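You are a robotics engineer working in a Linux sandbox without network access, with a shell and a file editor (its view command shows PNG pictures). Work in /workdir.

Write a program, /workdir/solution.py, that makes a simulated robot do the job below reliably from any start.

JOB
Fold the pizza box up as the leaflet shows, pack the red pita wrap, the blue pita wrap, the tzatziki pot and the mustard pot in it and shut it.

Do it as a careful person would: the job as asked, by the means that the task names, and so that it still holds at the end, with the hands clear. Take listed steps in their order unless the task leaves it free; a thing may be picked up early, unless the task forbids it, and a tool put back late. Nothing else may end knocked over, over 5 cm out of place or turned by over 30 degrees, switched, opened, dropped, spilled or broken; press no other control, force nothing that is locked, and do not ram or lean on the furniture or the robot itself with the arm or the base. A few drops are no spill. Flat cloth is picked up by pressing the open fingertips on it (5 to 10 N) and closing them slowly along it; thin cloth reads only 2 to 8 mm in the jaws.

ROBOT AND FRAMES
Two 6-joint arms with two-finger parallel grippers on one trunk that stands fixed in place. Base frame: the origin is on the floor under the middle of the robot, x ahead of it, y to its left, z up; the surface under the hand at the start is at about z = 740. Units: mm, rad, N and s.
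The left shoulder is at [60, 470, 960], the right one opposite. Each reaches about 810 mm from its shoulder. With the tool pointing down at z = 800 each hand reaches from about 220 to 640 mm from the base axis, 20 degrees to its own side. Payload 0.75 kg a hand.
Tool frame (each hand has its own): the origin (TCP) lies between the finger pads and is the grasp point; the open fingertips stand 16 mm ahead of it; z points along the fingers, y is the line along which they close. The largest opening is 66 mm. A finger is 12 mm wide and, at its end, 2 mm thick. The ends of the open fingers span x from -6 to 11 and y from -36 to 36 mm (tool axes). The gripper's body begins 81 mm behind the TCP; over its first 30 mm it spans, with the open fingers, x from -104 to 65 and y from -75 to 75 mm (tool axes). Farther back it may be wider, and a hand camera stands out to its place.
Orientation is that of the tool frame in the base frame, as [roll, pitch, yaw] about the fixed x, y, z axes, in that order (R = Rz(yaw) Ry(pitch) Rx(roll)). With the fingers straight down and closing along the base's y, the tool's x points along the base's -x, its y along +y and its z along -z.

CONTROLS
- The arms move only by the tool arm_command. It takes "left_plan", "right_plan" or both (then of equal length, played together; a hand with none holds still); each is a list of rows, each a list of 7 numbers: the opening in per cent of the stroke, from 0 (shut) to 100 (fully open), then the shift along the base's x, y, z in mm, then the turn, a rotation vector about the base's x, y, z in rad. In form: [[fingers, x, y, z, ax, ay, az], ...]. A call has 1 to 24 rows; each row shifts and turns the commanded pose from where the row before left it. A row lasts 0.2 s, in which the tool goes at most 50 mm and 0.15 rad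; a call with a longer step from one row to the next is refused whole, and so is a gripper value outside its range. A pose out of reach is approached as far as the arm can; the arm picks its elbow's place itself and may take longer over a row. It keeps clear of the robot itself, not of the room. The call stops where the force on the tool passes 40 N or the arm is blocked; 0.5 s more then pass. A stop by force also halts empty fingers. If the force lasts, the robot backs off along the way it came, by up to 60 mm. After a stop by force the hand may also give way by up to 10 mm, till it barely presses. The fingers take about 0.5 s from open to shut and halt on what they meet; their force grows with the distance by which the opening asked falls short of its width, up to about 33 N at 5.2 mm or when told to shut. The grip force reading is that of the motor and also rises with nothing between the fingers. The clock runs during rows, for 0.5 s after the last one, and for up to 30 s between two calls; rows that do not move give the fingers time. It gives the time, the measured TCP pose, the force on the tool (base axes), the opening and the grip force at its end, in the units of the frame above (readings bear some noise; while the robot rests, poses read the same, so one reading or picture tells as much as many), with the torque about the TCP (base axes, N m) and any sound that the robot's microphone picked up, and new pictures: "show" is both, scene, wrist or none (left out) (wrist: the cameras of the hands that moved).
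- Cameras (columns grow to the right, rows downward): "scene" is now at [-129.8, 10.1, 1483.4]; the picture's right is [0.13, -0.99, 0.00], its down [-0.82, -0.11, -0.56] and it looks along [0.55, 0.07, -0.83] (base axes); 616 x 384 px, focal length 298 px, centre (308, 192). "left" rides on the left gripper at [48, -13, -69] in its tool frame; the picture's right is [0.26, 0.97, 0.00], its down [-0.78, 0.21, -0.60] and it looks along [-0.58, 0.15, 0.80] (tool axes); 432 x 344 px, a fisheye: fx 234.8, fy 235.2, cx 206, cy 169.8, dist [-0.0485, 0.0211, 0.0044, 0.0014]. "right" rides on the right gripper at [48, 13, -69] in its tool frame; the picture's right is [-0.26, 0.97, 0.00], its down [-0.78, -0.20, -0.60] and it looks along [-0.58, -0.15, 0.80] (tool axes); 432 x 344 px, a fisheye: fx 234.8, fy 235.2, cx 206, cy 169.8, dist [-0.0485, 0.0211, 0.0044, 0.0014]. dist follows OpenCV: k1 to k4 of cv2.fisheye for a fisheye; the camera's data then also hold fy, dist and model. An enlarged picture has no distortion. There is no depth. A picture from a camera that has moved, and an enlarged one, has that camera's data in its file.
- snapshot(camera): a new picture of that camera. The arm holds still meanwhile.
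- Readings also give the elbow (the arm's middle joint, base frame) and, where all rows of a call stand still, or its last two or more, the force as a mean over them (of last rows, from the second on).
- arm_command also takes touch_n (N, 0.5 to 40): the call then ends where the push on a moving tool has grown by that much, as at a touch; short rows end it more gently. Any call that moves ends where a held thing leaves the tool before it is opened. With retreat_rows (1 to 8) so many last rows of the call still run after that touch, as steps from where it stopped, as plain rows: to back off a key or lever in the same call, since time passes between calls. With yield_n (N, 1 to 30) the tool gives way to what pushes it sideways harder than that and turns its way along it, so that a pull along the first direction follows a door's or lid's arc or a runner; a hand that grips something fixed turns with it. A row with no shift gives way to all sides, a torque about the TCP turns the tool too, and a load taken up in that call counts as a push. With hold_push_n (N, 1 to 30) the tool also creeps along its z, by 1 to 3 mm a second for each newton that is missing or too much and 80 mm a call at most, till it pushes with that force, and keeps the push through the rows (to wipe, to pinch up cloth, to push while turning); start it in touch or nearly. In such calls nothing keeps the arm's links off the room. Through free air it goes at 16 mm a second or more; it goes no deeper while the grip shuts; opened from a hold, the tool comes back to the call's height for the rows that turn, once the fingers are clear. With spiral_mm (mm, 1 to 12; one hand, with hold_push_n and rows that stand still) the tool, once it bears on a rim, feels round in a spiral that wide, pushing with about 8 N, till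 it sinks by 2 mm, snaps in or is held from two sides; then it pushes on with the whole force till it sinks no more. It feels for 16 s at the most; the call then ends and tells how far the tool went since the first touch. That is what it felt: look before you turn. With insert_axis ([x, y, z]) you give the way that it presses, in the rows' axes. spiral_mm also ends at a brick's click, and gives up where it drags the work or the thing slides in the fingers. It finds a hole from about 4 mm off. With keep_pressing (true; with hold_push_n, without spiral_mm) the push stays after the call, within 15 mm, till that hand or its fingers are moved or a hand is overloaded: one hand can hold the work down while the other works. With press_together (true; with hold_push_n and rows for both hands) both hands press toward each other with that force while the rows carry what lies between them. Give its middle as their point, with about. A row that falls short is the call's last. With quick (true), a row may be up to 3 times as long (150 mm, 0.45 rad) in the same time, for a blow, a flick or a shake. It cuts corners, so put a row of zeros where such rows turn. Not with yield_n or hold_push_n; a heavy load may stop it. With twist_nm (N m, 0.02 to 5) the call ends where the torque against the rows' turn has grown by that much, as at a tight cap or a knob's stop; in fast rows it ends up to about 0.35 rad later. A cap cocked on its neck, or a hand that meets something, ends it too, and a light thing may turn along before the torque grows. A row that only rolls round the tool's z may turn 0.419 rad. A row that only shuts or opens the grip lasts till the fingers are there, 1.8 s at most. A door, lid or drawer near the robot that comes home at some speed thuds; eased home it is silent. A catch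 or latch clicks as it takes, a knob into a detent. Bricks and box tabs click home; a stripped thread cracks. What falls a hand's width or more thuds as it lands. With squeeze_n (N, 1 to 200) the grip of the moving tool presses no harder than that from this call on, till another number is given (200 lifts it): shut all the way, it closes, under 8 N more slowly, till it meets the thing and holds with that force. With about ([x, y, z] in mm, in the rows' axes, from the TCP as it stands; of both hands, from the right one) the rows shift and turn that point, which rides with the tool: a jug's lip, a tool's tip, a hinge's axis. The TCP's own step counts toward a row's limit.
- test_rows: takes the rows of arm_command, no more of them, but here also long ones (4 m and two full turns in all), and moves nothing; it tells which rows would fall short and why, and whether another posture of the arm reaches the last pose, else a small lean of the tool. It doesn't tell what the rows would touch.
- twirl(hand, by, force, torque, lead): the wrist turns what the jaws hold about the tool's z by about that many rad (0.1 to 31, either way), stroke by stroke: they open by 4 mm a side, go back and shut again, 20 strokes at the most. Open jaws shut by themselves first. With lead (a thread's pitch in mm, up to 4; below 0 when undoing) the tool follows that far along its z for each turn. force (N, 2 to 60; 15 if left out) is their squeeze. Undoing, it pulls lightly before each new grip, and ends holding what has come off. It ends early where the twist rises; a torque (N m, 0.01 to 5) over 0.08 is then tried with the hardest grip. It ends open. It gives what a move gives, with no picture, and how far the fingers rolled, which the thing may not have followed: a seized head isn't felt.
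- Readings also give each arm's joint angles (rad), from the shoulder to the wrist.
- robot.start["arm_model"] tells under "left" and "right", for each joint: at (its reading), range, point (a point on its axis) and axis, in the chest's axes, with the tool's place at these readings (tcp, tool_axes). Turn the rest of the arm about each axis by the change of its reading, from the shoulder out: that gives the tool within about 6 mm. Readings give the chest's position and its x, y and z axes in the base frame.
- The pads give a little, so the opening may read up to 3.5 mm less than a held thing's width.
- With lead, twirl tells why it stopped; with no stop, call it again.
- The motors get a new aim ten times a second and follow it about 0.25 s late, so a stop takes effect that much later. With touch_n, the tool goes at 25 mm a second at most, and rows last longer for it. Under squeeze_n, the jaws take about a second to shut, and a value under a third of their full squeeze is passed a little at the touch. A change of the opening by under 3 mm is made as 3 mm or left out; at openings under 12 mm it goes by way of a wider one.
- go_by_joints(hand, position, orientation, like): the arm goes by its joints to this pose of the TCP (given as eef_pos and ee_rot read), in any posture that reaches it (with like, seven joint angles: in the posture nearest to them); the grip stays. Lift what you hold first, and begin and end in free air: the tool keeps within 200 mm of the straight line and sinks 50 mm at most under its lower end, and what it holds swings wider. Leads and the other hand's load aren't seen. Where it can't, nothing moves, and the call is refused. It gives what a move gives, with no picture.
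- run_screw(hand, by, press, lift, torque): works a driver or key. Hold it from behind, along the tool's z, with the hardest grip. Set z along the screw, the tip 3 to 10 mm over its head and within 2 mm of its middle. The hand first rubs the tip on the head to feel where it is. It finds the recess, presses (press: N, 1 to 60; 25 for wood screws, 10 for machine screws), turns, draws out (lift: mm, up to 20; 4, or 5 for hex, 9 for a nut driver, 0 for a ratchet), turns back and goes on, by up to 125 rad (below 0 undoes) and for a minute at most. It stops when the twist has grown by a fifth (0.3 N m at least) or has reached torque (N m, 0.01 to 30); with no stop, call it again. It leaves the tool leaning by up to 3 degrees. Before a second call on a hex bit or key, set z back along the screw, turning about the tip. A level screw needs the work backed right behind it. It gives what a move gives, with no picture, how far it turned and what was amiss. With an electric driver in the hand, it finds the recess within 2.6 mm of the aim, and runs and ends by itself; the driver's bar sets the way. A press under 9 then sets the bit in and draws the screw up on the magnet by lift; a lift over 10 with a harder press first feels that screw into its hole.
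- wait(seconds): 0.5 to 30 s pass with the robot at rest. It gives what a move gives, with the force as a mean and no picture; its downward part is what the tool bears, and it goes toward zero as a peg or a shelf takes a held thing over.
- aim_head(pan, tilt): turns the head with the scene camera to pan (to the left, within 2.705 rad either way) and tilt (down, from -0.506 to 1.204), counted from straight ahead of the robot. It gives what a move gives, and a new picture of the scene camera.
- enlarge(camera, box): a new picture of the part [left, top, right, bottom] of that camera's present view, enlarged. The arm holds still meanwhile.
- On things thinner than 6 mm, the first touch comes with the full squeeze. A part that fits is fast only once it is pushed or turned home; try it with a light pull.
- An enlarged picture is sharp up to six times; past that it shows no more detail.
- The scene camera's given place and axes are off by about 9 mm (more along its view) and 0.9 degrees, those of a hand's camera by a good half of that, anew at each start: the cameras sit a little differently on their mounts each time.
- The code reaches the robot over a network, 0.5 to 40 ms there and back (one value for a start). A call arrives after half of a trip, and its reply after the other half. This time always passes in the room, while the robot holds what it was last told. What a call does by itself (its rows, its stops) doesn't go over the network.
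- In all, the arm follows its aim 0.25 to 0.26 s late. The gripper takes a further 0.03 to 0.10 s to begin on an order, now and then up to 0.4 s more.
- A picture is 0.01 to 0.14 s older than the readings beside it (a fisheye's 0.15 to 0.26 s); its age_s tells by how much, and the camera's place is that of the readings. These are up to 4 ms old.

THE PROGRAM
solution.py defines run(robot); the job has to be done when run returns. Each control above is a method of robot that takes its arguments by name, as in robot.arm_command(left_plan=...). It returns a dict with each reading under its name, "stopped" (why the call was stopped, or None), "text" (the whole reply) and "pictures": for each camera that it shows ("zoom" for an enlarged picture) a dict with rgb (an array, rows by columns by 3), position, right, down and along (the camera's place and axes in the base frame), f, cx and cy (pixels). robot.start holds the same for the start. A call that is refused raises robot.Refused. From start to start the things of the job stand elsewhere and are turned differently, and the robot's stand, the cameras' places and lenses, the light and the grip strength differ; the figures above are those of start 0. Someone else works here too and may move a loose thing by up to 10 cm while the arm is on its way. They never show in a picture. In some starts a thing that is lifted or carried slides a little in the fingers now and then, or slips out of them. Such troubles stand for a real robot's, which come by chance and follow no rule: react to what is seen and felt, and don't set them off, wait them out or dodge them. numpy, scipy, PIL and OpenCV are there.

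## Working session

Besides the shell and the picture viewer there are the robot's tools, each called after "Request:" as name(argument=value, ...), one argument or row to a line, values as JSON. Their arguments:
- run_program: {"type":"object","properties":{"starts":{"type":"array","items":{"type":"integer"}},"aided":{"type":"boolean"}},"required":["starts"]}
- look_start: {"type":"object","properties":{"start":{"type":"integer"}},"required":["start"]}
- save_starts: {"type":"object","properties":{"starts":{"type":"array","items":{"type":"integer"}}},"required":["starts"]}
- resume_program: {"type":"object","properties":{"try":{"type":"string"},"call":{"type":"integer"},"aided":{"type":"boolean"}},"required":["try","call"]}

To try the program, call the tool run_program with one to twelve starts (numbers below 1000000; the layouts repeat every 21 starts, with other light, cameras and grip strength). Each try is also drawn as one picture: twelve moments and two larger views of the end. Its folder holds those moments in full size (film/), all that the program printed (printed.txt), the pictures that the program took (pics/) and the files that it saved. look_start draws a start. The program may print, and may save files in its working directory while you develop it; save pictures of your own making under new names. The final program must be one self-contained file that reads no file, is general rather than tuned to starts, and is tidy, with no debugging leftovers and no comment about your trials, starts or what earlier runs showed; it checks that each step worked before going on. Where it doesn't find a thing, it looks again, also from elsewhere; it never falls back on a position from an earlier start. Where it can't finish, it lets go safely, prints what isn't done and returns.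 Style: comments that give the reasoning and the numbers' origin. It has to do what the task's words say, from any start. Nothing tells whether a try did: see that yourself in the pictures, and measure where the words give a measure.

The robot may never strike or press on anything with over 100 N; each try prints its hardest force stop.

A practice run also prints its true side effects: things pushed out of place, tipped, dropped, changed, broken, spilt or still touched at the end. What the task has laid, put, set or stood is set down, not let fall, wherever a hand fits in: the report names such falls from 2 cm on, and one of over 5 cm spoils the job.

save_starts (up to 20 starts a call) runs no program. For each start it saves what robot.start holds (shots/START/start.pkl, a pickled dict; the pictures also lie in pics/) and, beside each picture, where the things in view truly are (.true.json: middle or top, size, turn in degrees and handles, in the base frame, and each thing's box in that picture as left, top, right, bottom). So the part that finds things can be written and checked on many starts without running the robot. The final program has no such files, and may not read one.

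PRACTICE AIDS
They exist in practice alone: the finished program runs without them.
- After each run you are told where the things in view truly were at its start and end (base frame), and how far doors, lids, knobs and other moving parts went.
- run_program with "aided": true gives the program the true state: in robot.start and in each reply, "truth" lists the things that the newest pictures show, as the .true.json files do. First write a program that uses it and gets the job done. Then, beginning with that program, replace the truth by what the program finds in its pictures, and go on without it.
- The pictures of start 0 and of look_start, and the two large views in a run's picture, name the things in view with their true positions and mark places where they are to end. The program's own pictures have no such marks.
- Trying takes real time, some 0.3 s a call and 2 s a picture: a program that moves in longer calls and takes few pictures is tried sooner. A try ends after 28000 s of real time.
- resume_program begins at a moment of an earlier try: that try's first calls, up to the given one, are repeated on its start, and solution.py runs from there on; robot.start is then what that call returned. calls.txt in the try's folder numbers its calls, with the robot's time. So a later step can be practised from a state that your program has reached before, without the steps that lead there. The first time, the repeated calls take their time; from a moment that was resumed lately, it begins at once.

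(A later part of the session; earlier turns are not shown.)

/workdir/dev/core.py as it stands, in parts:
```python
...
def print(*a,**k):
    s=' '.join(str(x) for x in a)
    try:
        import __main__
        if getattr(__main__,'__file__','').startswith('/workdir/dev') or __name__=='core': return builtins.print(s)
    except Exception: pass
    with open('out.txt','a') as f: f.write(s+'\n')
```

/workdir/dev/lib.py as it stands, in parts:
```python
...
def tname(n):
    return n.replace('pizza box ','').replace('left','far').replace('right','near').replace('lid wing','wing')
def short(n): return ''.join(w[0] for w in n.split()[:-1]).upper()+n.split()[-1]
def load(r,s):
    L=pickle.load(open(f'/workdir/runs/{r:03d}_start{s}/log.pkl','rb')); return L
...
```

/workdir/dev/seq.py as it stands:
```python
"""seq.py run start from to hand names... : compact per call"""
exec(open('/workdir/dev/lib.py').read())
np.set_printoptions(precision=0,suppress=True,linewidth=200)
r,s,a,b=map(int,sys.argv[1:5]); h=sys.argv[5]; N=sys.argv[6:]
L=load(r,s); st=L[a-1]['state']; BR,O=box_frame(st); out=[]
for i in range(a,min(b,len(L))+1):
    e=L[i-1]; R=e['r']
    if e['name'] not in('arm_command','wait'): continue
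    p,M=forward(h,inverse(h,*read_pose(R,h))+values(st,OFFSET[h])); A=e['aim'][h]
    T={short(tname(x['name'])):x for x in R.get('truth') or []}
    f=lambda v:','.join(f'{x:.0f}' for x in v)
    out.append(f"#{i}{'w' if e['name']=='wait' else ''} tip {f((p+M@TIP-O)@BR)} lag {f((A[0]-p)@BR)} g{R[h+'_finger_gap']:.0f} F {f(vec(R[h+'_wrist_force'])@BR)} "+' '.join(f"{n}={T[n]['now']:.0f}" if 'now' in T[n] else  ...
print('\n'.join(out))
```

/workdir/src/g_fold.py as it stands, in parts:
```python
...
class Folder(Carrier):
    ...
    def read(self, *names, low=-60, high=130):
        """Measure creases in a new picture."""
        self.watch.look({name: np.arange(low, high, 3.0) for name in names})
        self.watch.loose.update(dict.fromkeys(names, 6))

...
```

```bash
cd /workdir && for s in 2 6 7 10 15 1 5 11 16 18 19 20; do echo "--- $s"; grep -E "pry wall top|front grip|front raised|rolled|pinch|light|rubbed|opened|press |HEARD" runs/068_start$s/out.txt | cut -c1-230 | head -14; done
```

```text
--- 2
#534 848s pry wall top wrist=[-1.3 -1.5 -0.1] q=1.0 zo=-0.3 zi=2.1 out=8.4 7.5/0.1 5.7/0.0 -4.1/0.2 | seat d=11 g=59.4 -0.2/0.0 [22: g=49.9 d=6 49.9] Wtop=1
#562 890s pry wall top wrist=[-1.6 -1.5 -0.1] q=1.0 zo=-0.2 zi=2.4 out=9.8 6.6/-0.3 5.7/-0.1 2.1/-0.3 | seat d=9 g=59.4 -0.3/-0.2 [22: g=52.4 d=5 50.2] Wtop=1 | seat d=7 g=51.0 [38: g=49.3 d=7 49.1] Wtop=1
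#609 959s front grip 2.0 Iwall=27
#612 966s front raised 1.8 [ 2.7 -5.7  3.3] Fwall=86
#624 996s rolled [-0.7  3.1 -9.8] Iwall=107 Wtop=26 NFear=89 Fwall=89 FFear=90 Nside=83 NBear=85 Fside=86 FBear=90
#625 998s MARK pinch_home
#627 1000s pinch 34.8 [-5.5 94.2  6. ] Iwall=120 Wtop=14 NFear=89 Fwall=89 FFear=89 Nside=85 NBear=85 Fside=86 FBear=90
#630 1004s light 35.2 [-6.  94.9  6.2] Iwall=120 Wtop=15 NFear=89 Fwall=88 FFear=89 Nside=86 NBear=85 Fside=86 FBear=90
#632 1006s rubbed 32.1 [-6.1 96.6  2. ] Iwall=122 Wtop=19 NFear=90 Fwall=89 FFear=90 Nside=87 NBear=85 Fside=87 FBear=90
#634 1008s opened 47.1 [ -4.9 100.    5.7] Iwall=113 Wtop=18 NFear=89 Fwall=85 FFear=89 Nside=87 NBear=85 Fside=87 FBear=90
#646 1031s press [ -0.7 104.5  52.2] Iwall=107 Wtop=17 NFear=82 Fwall=33 FFear=82 Nside=88 NBear=85 Fside=88 FBear=90
#657 1048s press [-12.3 111.9  31.2] Iwall=67 Wtop=11 NFear=82 Fwall=39 FFear=82 Nside=87 NBear=85 Fside=87 FBear=90
#666 1066s press [-13.4 110.6  29.9] Iwall=67 Wtop=11 NFear=82 Fwall=39 FFear=82 Nside=87 NBear=85 Fside=87 FBear=90
--- 6
#538 849s pry wall top wrist=[-0.6 -1.3 -0.3] q=1.0 zo=-2.1 zi=0.6 out=10.1 6.2/-0.2 4.4/-0.1 -3.3/0.0 | seat d=11 g=62.1 -0.2/-0.2 [22: g=54.2 d=6 49.9] Wtop=1 | seat d=8 g=51.2 [38: g=49.4 d=8 49.3] Wtop=1
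#585 918s front grip 2.2 Iwall=26
#588 925s front raised 1.9 [ 1.  -6.6  4. ] Fwall=86
#600 955s rolled [ 0.7  3.2 -7.1] Iwall=109 Wtop=25 Fwall=89 NFear=90 FFear=90 Nside=84 Fside=88 NBear=88 FBear=87
#601 956s MARK pinch_home
#603 959s pinch 38.1 [-3.8 91.6  8.6] Iwall=112 Wtop=16 Fwall=87 NFear=89 FFear=89 Nside=85 Fside=88 NBear=88 FBear=87
#606 963s light 38.2 [-4.1 92.5  8.8] Iwall=112 Wtop=16 Fwall=86 NFear=89 FFear=89 Nside=86 Fside=88 NBear=88 FBear=87
#608 965s rubbed 34.9 [-4.4 95.8  0.3] Iwall=123 Wtop=17 Fwall=88 NFear=89 FFear=89 Nside=88 Fside=88 NBear=88 FBear=87
#610 966s opened 47.8 [-4.1 99.7  6.3] Iwall=116 Wtop=17 Fwall=85 NFear=89 FFear=89 Nside=88 Fside=88 NBear=88 FBear=87
#622 989s press [-13.7 111.3  31.1] Iwall=66 Wtop=10 Fwall=40 NFear=84 FFear=84 Nside=88 Fside=88 NBear=88 FBear=87
#631 1006s press [-13.4 111.7  30.7] Iwall=66 Wtop=10 Fwall=40 NFear=84 FFear=84 Nside=88 Fside=88 NBear=88 FBear=87
#640 1023s press [-12.5 112.1  31.1] Iwall=65 Wtop=10 Fwall=40 NFear=84 FFear=84 Nside=88 Fside=88 NBear=88 FBear=87
#649 1040s press [-14.2 111.2  30.7] Iwall=65 Wtop=10 Fwall=40 NFear=84 FFear=84 Nside=88 Fside=88 NBear=88 FBear=87
--- 7
#671 1042s pry wall top wrist=[-6.6 -1.6 -0.4] q=1.0 zo=-1.4 zi=1.5 out=7.5 2.1/-0.1 -0.9/-0.1 -0.9/-0.1 | seat d=6 g=53.9 -0.0/-0.1 [22: g=48.5 d=5 48.5] Wtop=-0
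#689 1066s pry wall top wrist=[-2.4 -1.9 -0.3] q=1.0 zo=-1.5 zi=1.4 out=8.8 5.4/0.2 -1.4/0.4 -1.4/0.4 | seat d=10 g=61.8 -0.2/-0.0 [22: g=49.9 d=3 49.9] Wtop=0
#708 1091s pry wall top wrist=[-3.  -1.9 -0.3] q=1.0 zo=-1.3 zi=1.3 out=8.8 5.5/-0.0 1.5/0.0 -3.8/0.2 | seat d=12 g=61.8 -0.2/0.1 [22: g=48.6 d=5 48.6] Wtop=-0
#754 1148s pry wall top wrist=[-2.2 -1.6 -0.3] q=1.0 zo=-1.5 zi=1.2 out=9.2 7.8/0.2 1.3/0.2 -2.7/0.2 | seat d=10 g=61.8 -0.2/0.0 [22: g=53.0 d=5 49.8] Wtop=1 | seat d=4 g=50.9 [38: g=49.0 d=5 49.0] Wtop=1
#784 1200s front grip 1.9 Iwall=29
#787 1207s front raised 1.8 [ 2.1 -4.4  4.5] Fwall=88
#799 1237s rolled [ 0.4  2.6 -5.8] Iwall=118 NFear=90 Wtop=20 Fwall=90 FFear=90 Nside=84 Fside=86 NBear=85 FBear=87
#800 1238s MARK pinch_home
#802 1241s pinch 37.6 [-3.7 91.9  9.6] Iwall=116 NFear=89 Wtop=9 Fwall=86 FFear=89 Nside=86 Fside=86 NBear=85 FBear=87
#805 1244s light 38.1 [-3.7 93.1 10.3] Iwall=115 NFear=89 Wtop=10 Fwall=84 FFear=89 Nside=87 Fside=87 NBear=85 FBear=87
#807 1246s rubbed 36.5 [-3.9 95.6  1.7] Iwall=123 NFear=89 Wtop=12 Fwall=86 FFear=89 Nside=88 Fside=89 NBear=85 FBear=87
#809 1248s opened 47.5 [-3.7 99.6  8.2] Iwall=116 NFear=89 Wtop=12 Fwall=83 FFear=89 Nside=89 Fside=89 NBear=85 FBear=87
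#821 1271s press [-14.  112.2  29.2] Iwall=66 NFear=85 Wtop=6 Fwall=42 FFear=85 Nside=88 Fside=89 NBear=85 FBear=87
#830 1288s press [-13.5 111.8  30.7] Iwall=66 NFear=85 Wtop=6 Fwall=42 FFear=85 Nside=88 Fside=89 NBear=85 FBear=87
--- 10
#538 844s pry wall top wrist=[-0.9  0.9 -0.1] q=0.8 zo=0.2 zi=2.7 out=9.0 5.0/-0.0 -1.4/-0.2 -1.4/-0.2 | seat d=10 g=64.8 [38: g=56.6 d=10 55.8] Wtop=1
#585 911s front grip 2.0 Iwall=34
#588 919s front raised 2.0 [ 2.6 -5.7  4.9] Fwall=89
#600 948s rolled [ 1.1  1.9 -4.9] Iwall=120 Wtop=18 Fwall=90 NFear=90 FFear=90 Nside=84 NBear=86 Fside=87 FBear=88
#601 950s MARK pinch_home
#603 952s pinch 38.0 [-2.9 93.3  9.4] Iwall=114 Wtop=9 Fwall=84 NFear=89 FFear=89 Nside=86 NBear=86 Fside=87 FBear=88
#606 956s light 37.9 [-3.2 94.3  9.6] Iwall=114 Wtop=10 Fwall=83 NFear=89 FFear=89 Nside=87 NBear=86 Fside=87 FBear=88
#608 958s rubbed 35.0 [-3.5 95.8  2.1] Iwall=122 Wtop=12 Fwall=85 NFear=89 FFear=89 Nside=89 NBear=86 Fside=89 FBear=88
#610 960s opened 46.0 [ -1.6 105.9   7.9] Iwall=69 Wtop=5 Fwall=66 NFear=88 FFear=88 Nside=89 NBear=86 Fside=89 FBear=88
#622 983s press [-12.  110.   31.2] Iwall=66 Wtop=5 Fwall=44 NFear=86 FFear=86 Nside=89 NBear=86 Fside=89 FBear=88
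#631 1000s press [-14.4 113.8  29. ] Iwall=65 Wtop=5 Fwall=41 NFear=85 FFear=86 Nside=89 NBear=86 Fside=89 FBear=88
#640 1017s press [-12.5 112.2  30.1] Iwall=65 Wtop=5 Fwall=41 NFear=85 FFear=86 Nside=89 NBear=86 Fside=89 FBear=88
#649 1034s press [-12.2 110.   30.9] Iwall=65 Wtop=5 Fwall=41 NFear=85 FFear=86 Nside=89 NBear=86 Fside=89 FBear=88
--- 15
#379 633s pry wall top wrist=[ 0.5 -1.8 -0.1] q=1.0 zo=-0.3 zi=2.4 out=6.9 3.4/0.4 -3.5/0.2 -3.5/0.2 | seat d=5 g=46.2 0.2/-0.2 0.1/-0.1 [22: g=44.5 d=4 44.5] Wtop=0
#405 673s pry wall top wrist=[-0.7 -1.5 -0.2] q=1.0 zo=-0.3 zi=2.4 out=7.9 6.5/0.3 -1.3/0.4 -1.3/0.4 | seat d=6 g=58.5 0.0/-0.2 [22: g=51.7 d=3 49.6] Wtop=0 | seat d=5 g=50.7 [38: g=48.6 d=5 48.6] Wtop=1
#452 742s front grip 2.0 Iwall=30
#455 749s front raised 1.7 [ 2.1 -3.6  4.1] Fwall=88
#467 779s rolled [ -1.9   3.  -10.2] Iwall=114 Wtop=19 Fwall=90 NFear=90 FFear=90 Nside=84 NBear=88 Fside=87 FBear=88
#468 781s MARK pinch_home
#470 784s pinch 37.1 [-3.3 92.4  9.8] Iwall=118 Wtop=10 Fwall=87 NFear=89 FFear=89 Nside=86 NBear=88 Fside=87 FBear=88
#473 788s light 37.1 [-3.9 93.1 10.3] Iwall=119 Wtop=10 Fwall=86 NFear=89 FFear=89 Nside=87 NBear=88 Fside=87 FBear=88
#475 790s rubbed 34.0 [-4.1 95.9  2.2] Iwall=126 Wtop=14 Fwall=88 NFear=89 FFear=89 Nside=88 NBear=88 Fside=88 FBear=88
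#477 792s opened 46.9 [ -3.5 100.5   5.7] Iwall=122 Wtop=14 Fwall=86 NFear=89 FFear=89 Nside=88 NBear=88 Fside=88 FBear=88
#489 814s press [-13.6 111.2  30.8] Iwall=73 Wtop=6 Fwall=39 NFear=83 FFear=84 Nside=88 NBear=88 Fside=88 FBear=88
#498 832s press [-13.2 111.5  31.2] Iwall=71 Wtop=6 Fwall=39 NFear=83 FFear=84 Nside=88 NBear=88 Fside=88 FBear=88
#507 849s press [-14.2 112.8  31.3] Iwall=69 Wtop=6 Fwall=39 NFear=83 FFear=84 Nside=88 NBear=88 Fside=88 FBear=88
#516 866s press [-14.3 110.9  31.6] Iwall=69 Wtop=6 Fwall=39 NFear=83 FFear=84 Nside=88 NBear=88 Fside=88 FBear=88
--- 1
#412 699s pry wall top wrist=[-0.1 -0.7 -0.2] q=1.0 zo=-0.6 zi=2.4 out=8.0 6.4/0.2 -3.1/0.3 -3.1/0.3 | seat d=10 g=61.3 0.0/-0.1 [22: g=59.1 d=10 59.1] Wtop=1 | seat d=8 g=54.3 [38: g=51.0 d=7 50.5] Wtop=9
#441 750s front grip 2.4 Iwall=14
#444 758s front raised 1.9 [ 1.7 -6.   4.6] Fwall=87
#456 788s rolled [ 0.1 -0.3 -1.4] NFear=90 Nside=90 Iwall=47 Wtop=97 Fwall=88 NBear=86 Fside=90 FBear=87 FFear=90
#457 790s MARK pinch_home
#459 792s pinch 8.4 [  0.6 104.2  10. ] NFear=90 Nside=90 Iwall=109 Wtop=71 Fwall=90 NBear=86 Fside=90 FBear=87 FFear=90
#462 796s light 8.6 [  0.1 104.5  10.2] NFear=90 Nside=90 Iwall=109 Wtop=71 Fwall=90 NBear=86 Fside=90 FBear=87 FFear=90
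#463 798s HEARD click, click
#464 798s rubbed 8.9 [ -0.2 104.5   5.1] NFear=90 Nside=90 Iwall=100 Wtop=80 Fwall=90 NBear=86 Fside=90 FBear=87 FFear=90
#466 800s opened 45.9 [ -2.5 108.    6.3] NFear=90 Nside=90 Iwall=99 Wtop=80 Fwall=90 NBear=86 Fside=90 FBear=87 FFear=90
#478 822s press [ -0.4 102.7  51.6] NFear=90 Nside=90 Iwall=89 Wtop=90 Fwall=89 NBear=86 Fside=90 FBear=87 FFear=90
--- 5
#481 759s pry wall top wrist=[-3.3 -0.9 -0. ] q=1.0 zo=0.2 zi=2.5 out=7.3 7.1/0.1 6.8/0.3 3.3/0.3 | seat d=6 g=59.3 -0.2/0.1 [22: g=52.6 d=1 49.1] Wtop=1 | seat d=2 g=51.1 [38: g=49.1 d=2 49.1] Wtop=1
#528 826s front grip 2.3 Iwall=26
#531 834s front raised 2.0 [ 2.2 -6.   6.6] Fwall=89
#543 864s rolled [-1.  -0.9 -1.2] Iwall=47 NFear=90 Wtop=98 Fwall=90 Nside=90 NBear=86 Fside=90 FFear=90 FBear=88
#544 866s MARK pinch_home
#546 869s pinch 9.4 [  0.6 103.5  10.4] Iwall=110 NFear=90 Wtop=70 Fwall=90 Nside=90 NBear=86 Fside=90 FFear=90 FBear=88
#549 872s light 9.0 [  0.4 104.   10.6] Iwall=109 NFear=90 Wtop=71 Fwall=90 Nside=90 NBear=86 Fside=90 FFear=90 FBear=88
#550 874s HEARD click, click
#551 874s rubbed 9.0 [  0.8 104.1   5.8] Iwall=100 NFear=90 Wtop=81 Fwall=90 Nside=90 NBear=86 Fside=90 FFear=90 FBear=88
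#553 876s opened 46.0 [ -2.7 109.2   4.3] Iwall=99 NFear=90 Wtop=80 Fwall=90 Nside=90 NBear=86 Fside=90 FFear=90 FBear=88
#565 899s press [  0.4 101.8  51.4] Iwall=90 NFear=90 Wtop=90 Fwall=89 Nside=90 NBear=86 Fside=90 FFear=90 FBear=88
--- 11
#450 732s pry wall top wrist=[ 2.1 -0.5  0.1] q=1.0 zo=0.8 zi=3.4 out=8.3 7.5/0.1 -0.6/0.1 -0.6/0.1 | seat d=6 g=57.5 -0.4/-0.5 [22: g=49.1 d=1 49.1] Wtop=0
#478 774s pry wall top wrist=[ 2.6 -0.7  0.1] q=1.0 zo=0.5 zi=2.8 out=8.1 7.4/-0.0 7.1/0.1 1.9/0.2 | seat d=12 g=60.1 -0.1/0.1 [22: g=52.8 d=7 49.9] Wtop=1 | seat d=9 g=50.7 [38: g=48.9 d=10 48.9] Wtop=1
#525 844s front grip 2.1 Iwall=28
#528 851s front raised 1.8 [ 2.5 -4.7  4.4] Fwall=89
#540 881s rolled [ 0.1 -0.3 -1.8] NFear=90 Iwall=47 Wtop=97 Fwall=88 Nside=90 FFear=90 NBear=87 Fside=90 FBear=87
#541 883s MARK pinch_home
#543 885s pinch 8.3 [  0.6 104.    9.2] NFear=90 Iwall=110 Wtop=70 Fwall=90 Nside=90 FFear=90 NBear=87 Fside=90 FBear=87
#546 889s light 8.3 [  0.  104.3   9. ] NFear=90 Iwall=110 Wtop=70 Fwall=90 Nside=90 FFear=90 NBear=87 Fside=90 FBear=87
#548 891s rubbed 8.6 [  0.2 104.3   8.2] NFear=90 Iwall=106 Wtop=74 Fwall=90 Nside=90 FFear=90 NBear=87 Fside=90 FBear=87
#550 893s opened 46.5 [ -3.3 108.5   6.3] NFear=90 Iwall=104 Wtop=75 Fwall=90 Nside=90 FFear=90 NBear=87 Fside=90 FBear=87
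#561 916s HEARD click, click
#562 916s press [ -0.  102.5  52. ] NFear=90 Iwall=90 Wtop=90 Fwall=89 Nside=90 FFear=90 NBear=87 Fside=90 FBear=87
--- 16
#648 1008s pry wall top wrist=[-3.5 -0.7 -0.2] q=1.0 zo=-1.5 zi=1.3 out=9.6 9.1/0.0 4.5/0.2 -1.4/0.3 | seat d=10 g=61.5 -0.1/-0.1 [22: g=58.6 d=9 49.9] Wtop=0 | seat d=5 g=51.3 [38: g=49.3 d=5 49.3] Wtop=1
#677 1059s front grip 2.0 Iwall=27
#680 1066s front raised 2.0 [ 2.1 -5.5  6.2] Fwall=89
#692 1097s rolled [-0.2 -1.3 -1.5] Iwall=63 Wtop=82 Fwall=88 FFear=89 NFear=89 Fside=88 Nside=88 NBear=86 FBear=87
#693 1098s MARK pinch_home
#695 1101s pinch 8.4 [  1.3 104.2   9.6] Iwall=110 Wtop=70 Fwall=90 FFear=90 NFear=90 Fside=89 Nside=89 NBear=86 FBear=87
#698 1105s light 8.7 [  0.8 104.2   9.6] Iwall=110 Wtop=70 Fwall=90 FFear=90 NFear=90 Fside=89 Nside=89 NBear=86 FBear=87
#700 1107s rubbed 9.0 [  0.6 104.4   5.5] Iwall=109 Wtop=72 Fwall=90 FFear=90 NFear=90 Fside=89 Nside=89 NBear=86 FBear=87
#702 1109s opened 45.8 [ -2.  107.2   7.4] Iwall=107 Wtop=71 Fwall=90 FFear=90 NFear=90 Fside=89 Nside=89 NBear=86 FBear=87
#713 1131s HEARD click, click
#714 1131s press [ -0.5 102.8  50.8] Iwall=94 Wtop=85 Fwall=90 FFear=90 NFear=90 Fside=89 Nside=89 NBear=86 FBear=87
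--- 18
#482 791s pry wall top wrist=[-1.9 -0.4  0.1] q=1.0 zo=0.4 zi=3.3 out=9.0 2.8/-0.1 -1.9/0.2 -1.9/0.2 | seat d=7 g=57.8 -0.0/-0.2 [22: g=51.6 d=4 50.0] Wtop=0 | seat d=6 g=51.3 [38: g=49.4 d=6 48.9] Wtop=1
#529 860s front grip 1.9 Iwall=27
#532 867s front raised 1.9 [ 1.2 -5.9  5.5] Fwall=90
#544 897s rolled [-1.5 -0.9 -1.8] NFear=90 Iwall=46 Wtop=97 Fwall=89 FBear=88 Nside=90 NBear=85 Fside=90 FFear=90
#545 900s MARK pinch_home
#547 902s pinch 8.1 [  2.8 104.8   9.9] NFear=90 Iwall=109 Wtop=71 Fwall=90 FBear=88 Nside=90 NBear=85 Fside=90 FFear=90
#550 906s light 8.9 [  1.7 105.1  10.1] NFear=90 Iwall=109 Wtop=71 Fwall=90 FBear=88 Nside=90 NBear=85 Fside=90 FFear=90
#551 908s HEARD click, click
#552 908s rubbed 9.2 [  1.5 105.3   5. ] NFear=90 Iwall=100 Wtop=81 Fwall=90 FBear=88 Nside=90 NBear=85 Fside=90 FFear=90
#554 910s opened 46.2 [ -1.7 108.    7.4] NFear=90 Iwall=99 Wtop=80 Fwall=90 FBear=88 Nside=90 NBear=85 Fside=90 FFear=90
#566 932s press [ -0. 103.  52.] NFear=90 Iwall=89 Wtop=90 Fwall=89 FBear=88 Nside=90 NBear=85 Fside=90 FFear=90
--- 19
#576 897s pry wall top wrist=[-0.5 -1.8 -0.2] q=1.0 zo=0.8 zi=3.3 out=7.4 1.2/0.2 -4.4/0.5 -4.4/0.5 | seat d=13 g=60.5 0.3/0.5 0.4/0.4 0.4/0.4 0.6/0.4 [22: g=50.0 d=7 50.0] Wtop=0
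#603 938s pry wall top wrist=[-2.8 -1.3 -0.2] q=1.0 zo=0.9 zi=3.6 out=7.0 5.6/0.2 5.0/-0.0 -1.7/0.3 | seat d=10 g=62.0 -0.2/-0.0 [22: g=60.0 d=10 60.0] Wtop=2 | seat d=6 g=53.0 [38: g=49.8 d=5 49.5] Wtop=5
#650 1006s front grip 2.2 Iwall=20
#653 1013s front raised 2.0 [ 0.9 -5.6  5.7] Fwall=90
#665 1043s rolled [-1.3 -0.7 -2.1] NFear=90 Nside=90 Iwall=49 Wtop=97 Fwall=88 NBear=84 FFear=90 Fside=90 FBear=87
#666 1045s MARK pinch_home
#668 1048s pinch 8.5 [  1.  104.8   8.6] NFear=90 Nside=90 Iwall=109 Wtop=71 Fwall=90 NBear=84 FFear=90 Fside=90 FBear=87
#671 1051s light 8.8 [ -0.1 104.9   8.8] NFear=90 Nside=90 Iwall=109 Wtop=71 Fwall=90 NBear=84 FFear=90 Fside=90 FBear=87
#673 1053s rubbed 9.0 [ -0.1 105.1   4. ] NFear=90 Nside=90 Iwall=101 Wtop=80 Fwall=90 NBear=84 FFear=90 Fside=90 FBear=87
#675 1055s opened 45.8 [ -1.2 109.2   5.6] NFear=90 Nside=90 Iwall=99 Wtop=80 Fwall=90 NBear=84 FFear=90 Fside=90 FBear=87
#686 1078s HEARD click, click
#687 1078s press [ -0.8 102.6  52.6] NFear=90 Nside=90 Iwall=89 Wtop=90 Fwall=89 NBear=84 FFear=90 Fside=90 FBear=87
--- 20
#475 756s pry wall top wrist=[ 0.6 -1.1  0. ] q=1.0 zo=0.1 zi=2.3 out=7.4 7.0/0.1 6.8/0.3 4.6/0.1 | seat d=15 g=61.8 -0.2/0.1 [22: g=59.8 d=16 59.8] Wtop=1 | seat d=13 g=54.8 [38: g=52.5 d=13 52.0] Wtop=8
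#522 825s front grip 2.2 Iwall=18
#525 832s front raised 2.0 [ 2.  -5.7  4.8] Fwall=87
#537 862s rolled [-1.1  0.6 -2.8] NFear=90 Iwall=44 Wtop=97 Fwall=88 Nside=90 FFear=90 NBear=85 Fside=90 FBear=86
#538 864s MARK pinch_home
#540 867s pinch 12.0 [  3.2 102.2  11.4] NFear=90 Iwall=104 Wtop=70 Fwall=90 Nside=90 FFear=90 NBear=85 Fside=90 FBear=86
#543 871s light 8.8 [  2.8 104.2  11.6] NFear=90 Iwall=110 Wtop=70 Fwall=90 Nside=90 FFear=90 NBear=85 Fside=90 FBear=86
#544 873s HEARD click, click
#545 873s rubbed 9.0 [  3.1 104.1   7.7] NFear=90 Iwall=100 Wtop=80 Fwall=90 Nside=90 FFear=90 NBear=85 Fside=90 FBear=86
#547 874s opened 46.0 [ -0.3 107.    8.3] NFear=90 Iwall=99 Wtop=80 Fwall=90 Nside=90 FFear=90 NBear=85 Fside=90 FBear=86
#559 897s press [  0.1 103.2  51.4] NFear=90 Iwall=90 Wtop=89 Fwall=89 Nside=90 FFear=90 NBear=85 Fside=90 FBear=86
```

```bash
cd /workdir && cat > dev/tr.py <<'E'
"""tr.py run starts from_step to_step names : true angles at each picture between two steps"""
exec(open('/workdir/dev/lib.py').read())
import re
r=int(sys.argv[1]); N=sys.argv[5:]
for s in map(int,sys.argv[2].split(',')):
    txt=open(f'/workdir/runs/{r:03d}_start{s}/out.txt').read()
    a=re.search(r'#(\d+) \d+s .*'+sys.argv[3],txt); b=re.search(r'#(\d+) \d+s .*'+sys.argv[4],txt)
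    if not a: continue
    L=load(r,s); a=int(a[1]); b=int(b[1]) if b else len(L); out=[]; last=None
    for i in range(a,b+1):
        T={short(tname(x['name'])):x for x in (L[i-1] or {'r':{}})['r'].get('truth') or []}
        v=','.join(f"{T[n]['now']:.0f}" if n in T else '?' for n in N)
        if T and v!=last: out.append(f'#{i}:{v}'); last=v
    print(s,' '.join(out))
E
python3 dev/tr.py 68 2,6,7,10,15,1,5,11,16,18,19,20 '== fold the near front ear' 'rolled' Nside Fside | cut -c1-330; python3 dev/tr.py 68 2,6,7,10,15,1,5,11,16,18,19,20 'front raised' 'rolled' Fwall Wtop Iwall NFear FFear | cut -c1-330
```

```text
2 #421:94,95 #451:90,95 #452:87,95 #455:86,95 #465:86,86 #466:86,84 #477:?,? #483:86,84 #486:88,84 #487:86,84 #489:84,84 #494:84,? #498:?,? #504:84,84 #507:84,79 #508:?,77 #511:84,78 #515:84,? #518:84,78 #536:84,? #538:84,78 #564:84,? #574:84,78 #582:84,? #584:84,78 #594:92,78 #600:92,92 #607:90,91 #608:89,90 #610:81,86 #622:82,
6 #418:94,96 #448:85,96 #449:82,96 #462:82,86 #463:82,85 #466:82,84 #474:?,? #480:82,84 #483:86,84 #484:82,84 #495:?,? #501:82,84 #505:?,81 #508:82,81 #512:82,? #515:82,81 #540:82,? #550:82,81 #570:92,81 #576:92,92 #583:90,91 #584:89,91 #586:82,88 #599:84,88
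7 #548:94,96 #554:86,96 #555:83,96 #568:83,86 #569:83,83 #572:83,84 #580:?,? #586:83,84 #589:89,84 #590:85,84 #593:84,84 #601:?,? #607:?,84 #610:84,84 #611:?,79 #614:84,80 #710:84,? #721:84,80 #769:92,80 #775:92,92 #782:90,91 #783:90,90 #785:83,86 #798:84,86
10 #426:95,96 #432:85,96 #433:83,96 #446:83,85 #447:83,83 #458:?,? #464:83,83 #467:86,83 #468:82,83 #470:81,83 #479:?,? #485:81,83 #488:81,82 #489:?,78 #492:81,79 #570:92,79 #576:92,92 #583:91,91 #584:90,91 #586:83,87 #599:84,87
15 #264:95,95 #294:89,95 #295:86,95 #308:86,86 #309:86,83 #320:?,? #326:86,83 #330:82,83 #337:82,? #341:?,? #347:82,83 #350:82,84 #351:?,78 #354:82,80 #358:82,? #361:82,80 #381:82,? #383:82,80 #407:82,? #417:82,80 #437:92,80 #443:92,92 #450:90,91 #453:82,87 #466:84,87
1 #293:95,95 #323:86,95 #324:83,95 #337:83,86 #338:83,85 #341:83,84 #349:?,? #355:83,84 #358:85,84 #359:80,84 #370:?,? #376:80,84 #379:80,82 #380:?,78 #383:80,79 #426:92,79 #432:92,92 #439:90,91 #442:84,87 #454:89,89 #455:90,90
5 #345:95,96 #348:95,? #350:95,96 #375:86,96 #376:83,96 #379:84,96 #389:84,83 #393:84,84 #401:?,? #407:84,84 #410:86,86 #411:87,86 #416:?,? #422:87,86 #425:86,86 #426:82,86 #429:81,86 #433:81,? #437:?,? #443:81,86 #446:81,82 #447:?,77 #450:81,78 #454:81,? #457:81,78 #476:82,78 #483:82,? #493:82,78 #513:92,78 #519:92,92 #526:90,9
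11 #362:94,96 #368:86,96 #369:84,96 #382:84,86 #383:84,84 #385:84,83 #394:?,? #400:84,83 #403:88,83 #404:85,83 #406:84,83 #415:?,? #421:84,83 #424:84,80 #425:84,76 #427:?,76 #428:84,78 #480:84,? #490:84,78 #510:92,78 #516:92,92 #523:90,91 #524:90,90 #526:84,86 #538:87,87 #539:90,90
16 #528:94,96 #558:87,96 #559:85,96 #572:85,85 #573:85,84 #584:?,? #590:85,84 #593:89,85 #594:82,85 #605:?,? #611:?,85 #614:82,84 #615:82,81 #617:?,81 #618:82,81 #662:92,81 #668:92,92 #675:90,91 #676:89,90 #678:83,87 #690:84,87 #691:88,88
18 #386:95,96 #392:87,96 #393:83,96 #406:83,84 #407:83,83 #418:?,? #424:83,83 #427:91,85 #428:84,85 #431:83,85 #439:?,? #445:83,85 #448:83,82 #449:?,76 #452:83,78 #514:92,78 #520:92,92 #527:90,91 #530:85,88 #542:87,88 #543:90,90
19 #468:95,96 #474:85,96 #475:83,96 #488:83,85 #489:83,83 #500:?,? #506:83,83 #509:86,83 #510:83,83 #513:82,83 #538:?,? #544:?,83 #547:82,83 #548:?,80 #551:82,80 #635:92,80 #641:92,92 #648:91,91 #649:90,91 #651:86,87 #663:88,89 #664:90,90
20 #378:94,96 #384:87,96 #385:84,96 #398:84,83 #402:84,84 #410:?,? #416:84,84 #419:90,85 #420:84,85 #422:83,85 #427:83,? #428:83,85 #431:?,? #437:83,85 #440:83,83 #441:83,76 #444:83,79 #448:83,? #451:83,79 #477:83,? #487:83,79 #507:92,79 #513:92,92 #520:91,91 #521:90,91 #523:85,86 #528:84,86 #535:88,88 #536:90,90
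2 #612:86,3,16,89,89 #613:88,2,15,89,89 #614:50,-0,12,80,84 #615:49,-0,13,80,84 #621:90,8,24,91,90 #622:91,28,80,93,91 #623:89,26,107,89,90
6 #588:86,3,16,89,89 #589:87,2,15,89,89 #590:51,-0,13,81,85 #591:48,0,13,80,85 #597:90,8,25,91,90 #598:90,26,84,92,90 #599:89,25,109,90,90
7 #787:88,1,16,89,89 #788:89,1,16,89,89 #789:51,-1,14,82,84 #790:49,-0,15,81,83 #796:90,6,26,90,90 #797:90,15,99,91,90 #798:90,20,118,90,90
10 #588:89,-1,17,90,90 #589:90,-1,16,90,90 #590:50,-1,21,82,85 #597:90,4,34,90,90 #598:90,13,103,91,90 #599:90,18,120,90,90
15 #455:88,1,16,89,89 #456:89,1,15,89,90 #457:50,-1,14,81,84 #458:50,-1,15,81,84 #464:90,6,26,90,90 #465:90,14,98,91,90 #466:90,19,114,90,90
1 #444:87,12,6,89,89 #445:88,11,6,89,89 #446:50,8,5,82,85 #447:49,10,6,82,85 #453:90,20,12,91,90 #454:87,87,19,90,89 #455:88,97,47,90,90
5 #531:89,2,14,90,90 #532:90,2,13,90,90 #533:52,-1,11,82,85 #534:50,-0,12,82,84 #540:91,9,24,91,90 #541:90,70,36,94,92 #542:90,98,47,90,90
11 #528:89,2,14,89,90 #529:90,2,14,90,90 #530:51,-0,12,83,84 #531:50,0,12,82,84 #537:90,9,24,90,90 #538:91,69,37,95,94 #539:88,97,47,90,90
16 #680:89,2,14,89,90 #681:90,1,14,90,90 #682:51,-1,12,82,85 #683:50,-0,13,81,84 #689:90,8,25,91,90 #690:89,51,53,93,90 #691:88,82,63,89,89
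18 #532:90,2,13,90,90 #534:53,-1,12,84,86 #535:51,0,13,84,85 #538:51,0,13,83,85 #541:90,9,26,90,90 #542:90,66,40,93,90 #543:89,97,46,90,90
19 #653:90,7,9,90,90 #654:90,7,8,90,90 #655:50,5,8,84,85 #662:90,15,18,90,90 #663:90,80,27,93,90 #664:88,97,49,90,90
20 #525:87,10,8,89,89 #526:88,10,8,89,89 #527:49,7,6,82,84 #528:49,8,7,82,84 #534:90,17,15,91,90 #535:86,82,23,90,89 #536:88,97,44,90,90
```

```bash
cd /workdir && python3 dev/tr.py 68 2,6,7,10,15,1,5,11,16,18,19,20 'front grip' 'rolled' Nside Fside | cut -c1-200; python3 dev/seq.py 68 6 595 600 left Fwall Wtop Iwall box; python3 dev/seq.py 68 11 535 540 left Fwall Wtop Iwall box
```

```text
2 #609:89,90 #610:81,86 #622:82,86 #623:83,86
6 #585:89,91 #586:82,88 #599:84,88
7 #784:90,90 #785:83,86 #798:84,86
10 #585:90,91 #586:83,87 #599:84,87
15 #452:90,91 #453:82,87 #466:84,87
1 #441:90,91 #442:84,87 #454:89,89 #455:90,90
5 #528:89,90 #529:83,86 #541:87,88 #542:90,90
11 #525:90,90 #526:84,86 #538:87,87 #539:90,90
16 #677:89,90 #678:83,87 #690:84,87 #691:88,88
18 #529:90,91 #530:85,88 #542:87,88 #543:90,90
19 #650:90,91 #651:86,87 #663:88,89 #664:90,90
20 #522:90,91 #523:85,86 #528:84,86 #535:88,88 #536:90,90
#595 tip 2,201,75 lag -2,-0,-1 g50 F 1,0,2 Fwall=48 Wtop=0 Iwall=13 
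#596 tip 0,201,59 lag -0,-0,0 g50 F 1,-0,3 Fwall=48 Wtop=0 Iwall=13 
#597 tip -1,111,77 lag 1,-2,2 g50 F -5,5,2 Fwall=90 Wtop=8 Iwall=25 
#598 tip -2,95,43 lag 2,-4,4 g50 F 0,-0,6 Fwall=90 Wtop=26 Iwall=84 
#599 tip -1,92,30 lag 1,3,-7 g32 F -4,-2,18 Fwall=89 Wtop=25 Iwall=109 
#535 tip 1,200,75 lag -1,1,-1 g50 F 1,1,3 Fwall=50 Wtop=0 Iwall=12 
#536 tip -0,200,59 lag 0,1,0 g50 F 1,-1,3 Fwall=50 Wtop=0 Iwall=12 
#537 tip -2,113,77 lag 2,-3,2 g49 F -4,5,2 Fwall=90 Wtop=9 Iwall=24 
#538 tip -2,95,45 lag 2,-3,2 g50 F 1,-1,7 Fwall=91 Wtop=69 Iwall=37 
#539 tip -0,96,24 lag 0,-0,-2 g29 F 0,-4,7 Fwall=88 Wtop=97 Iwall=47 
```

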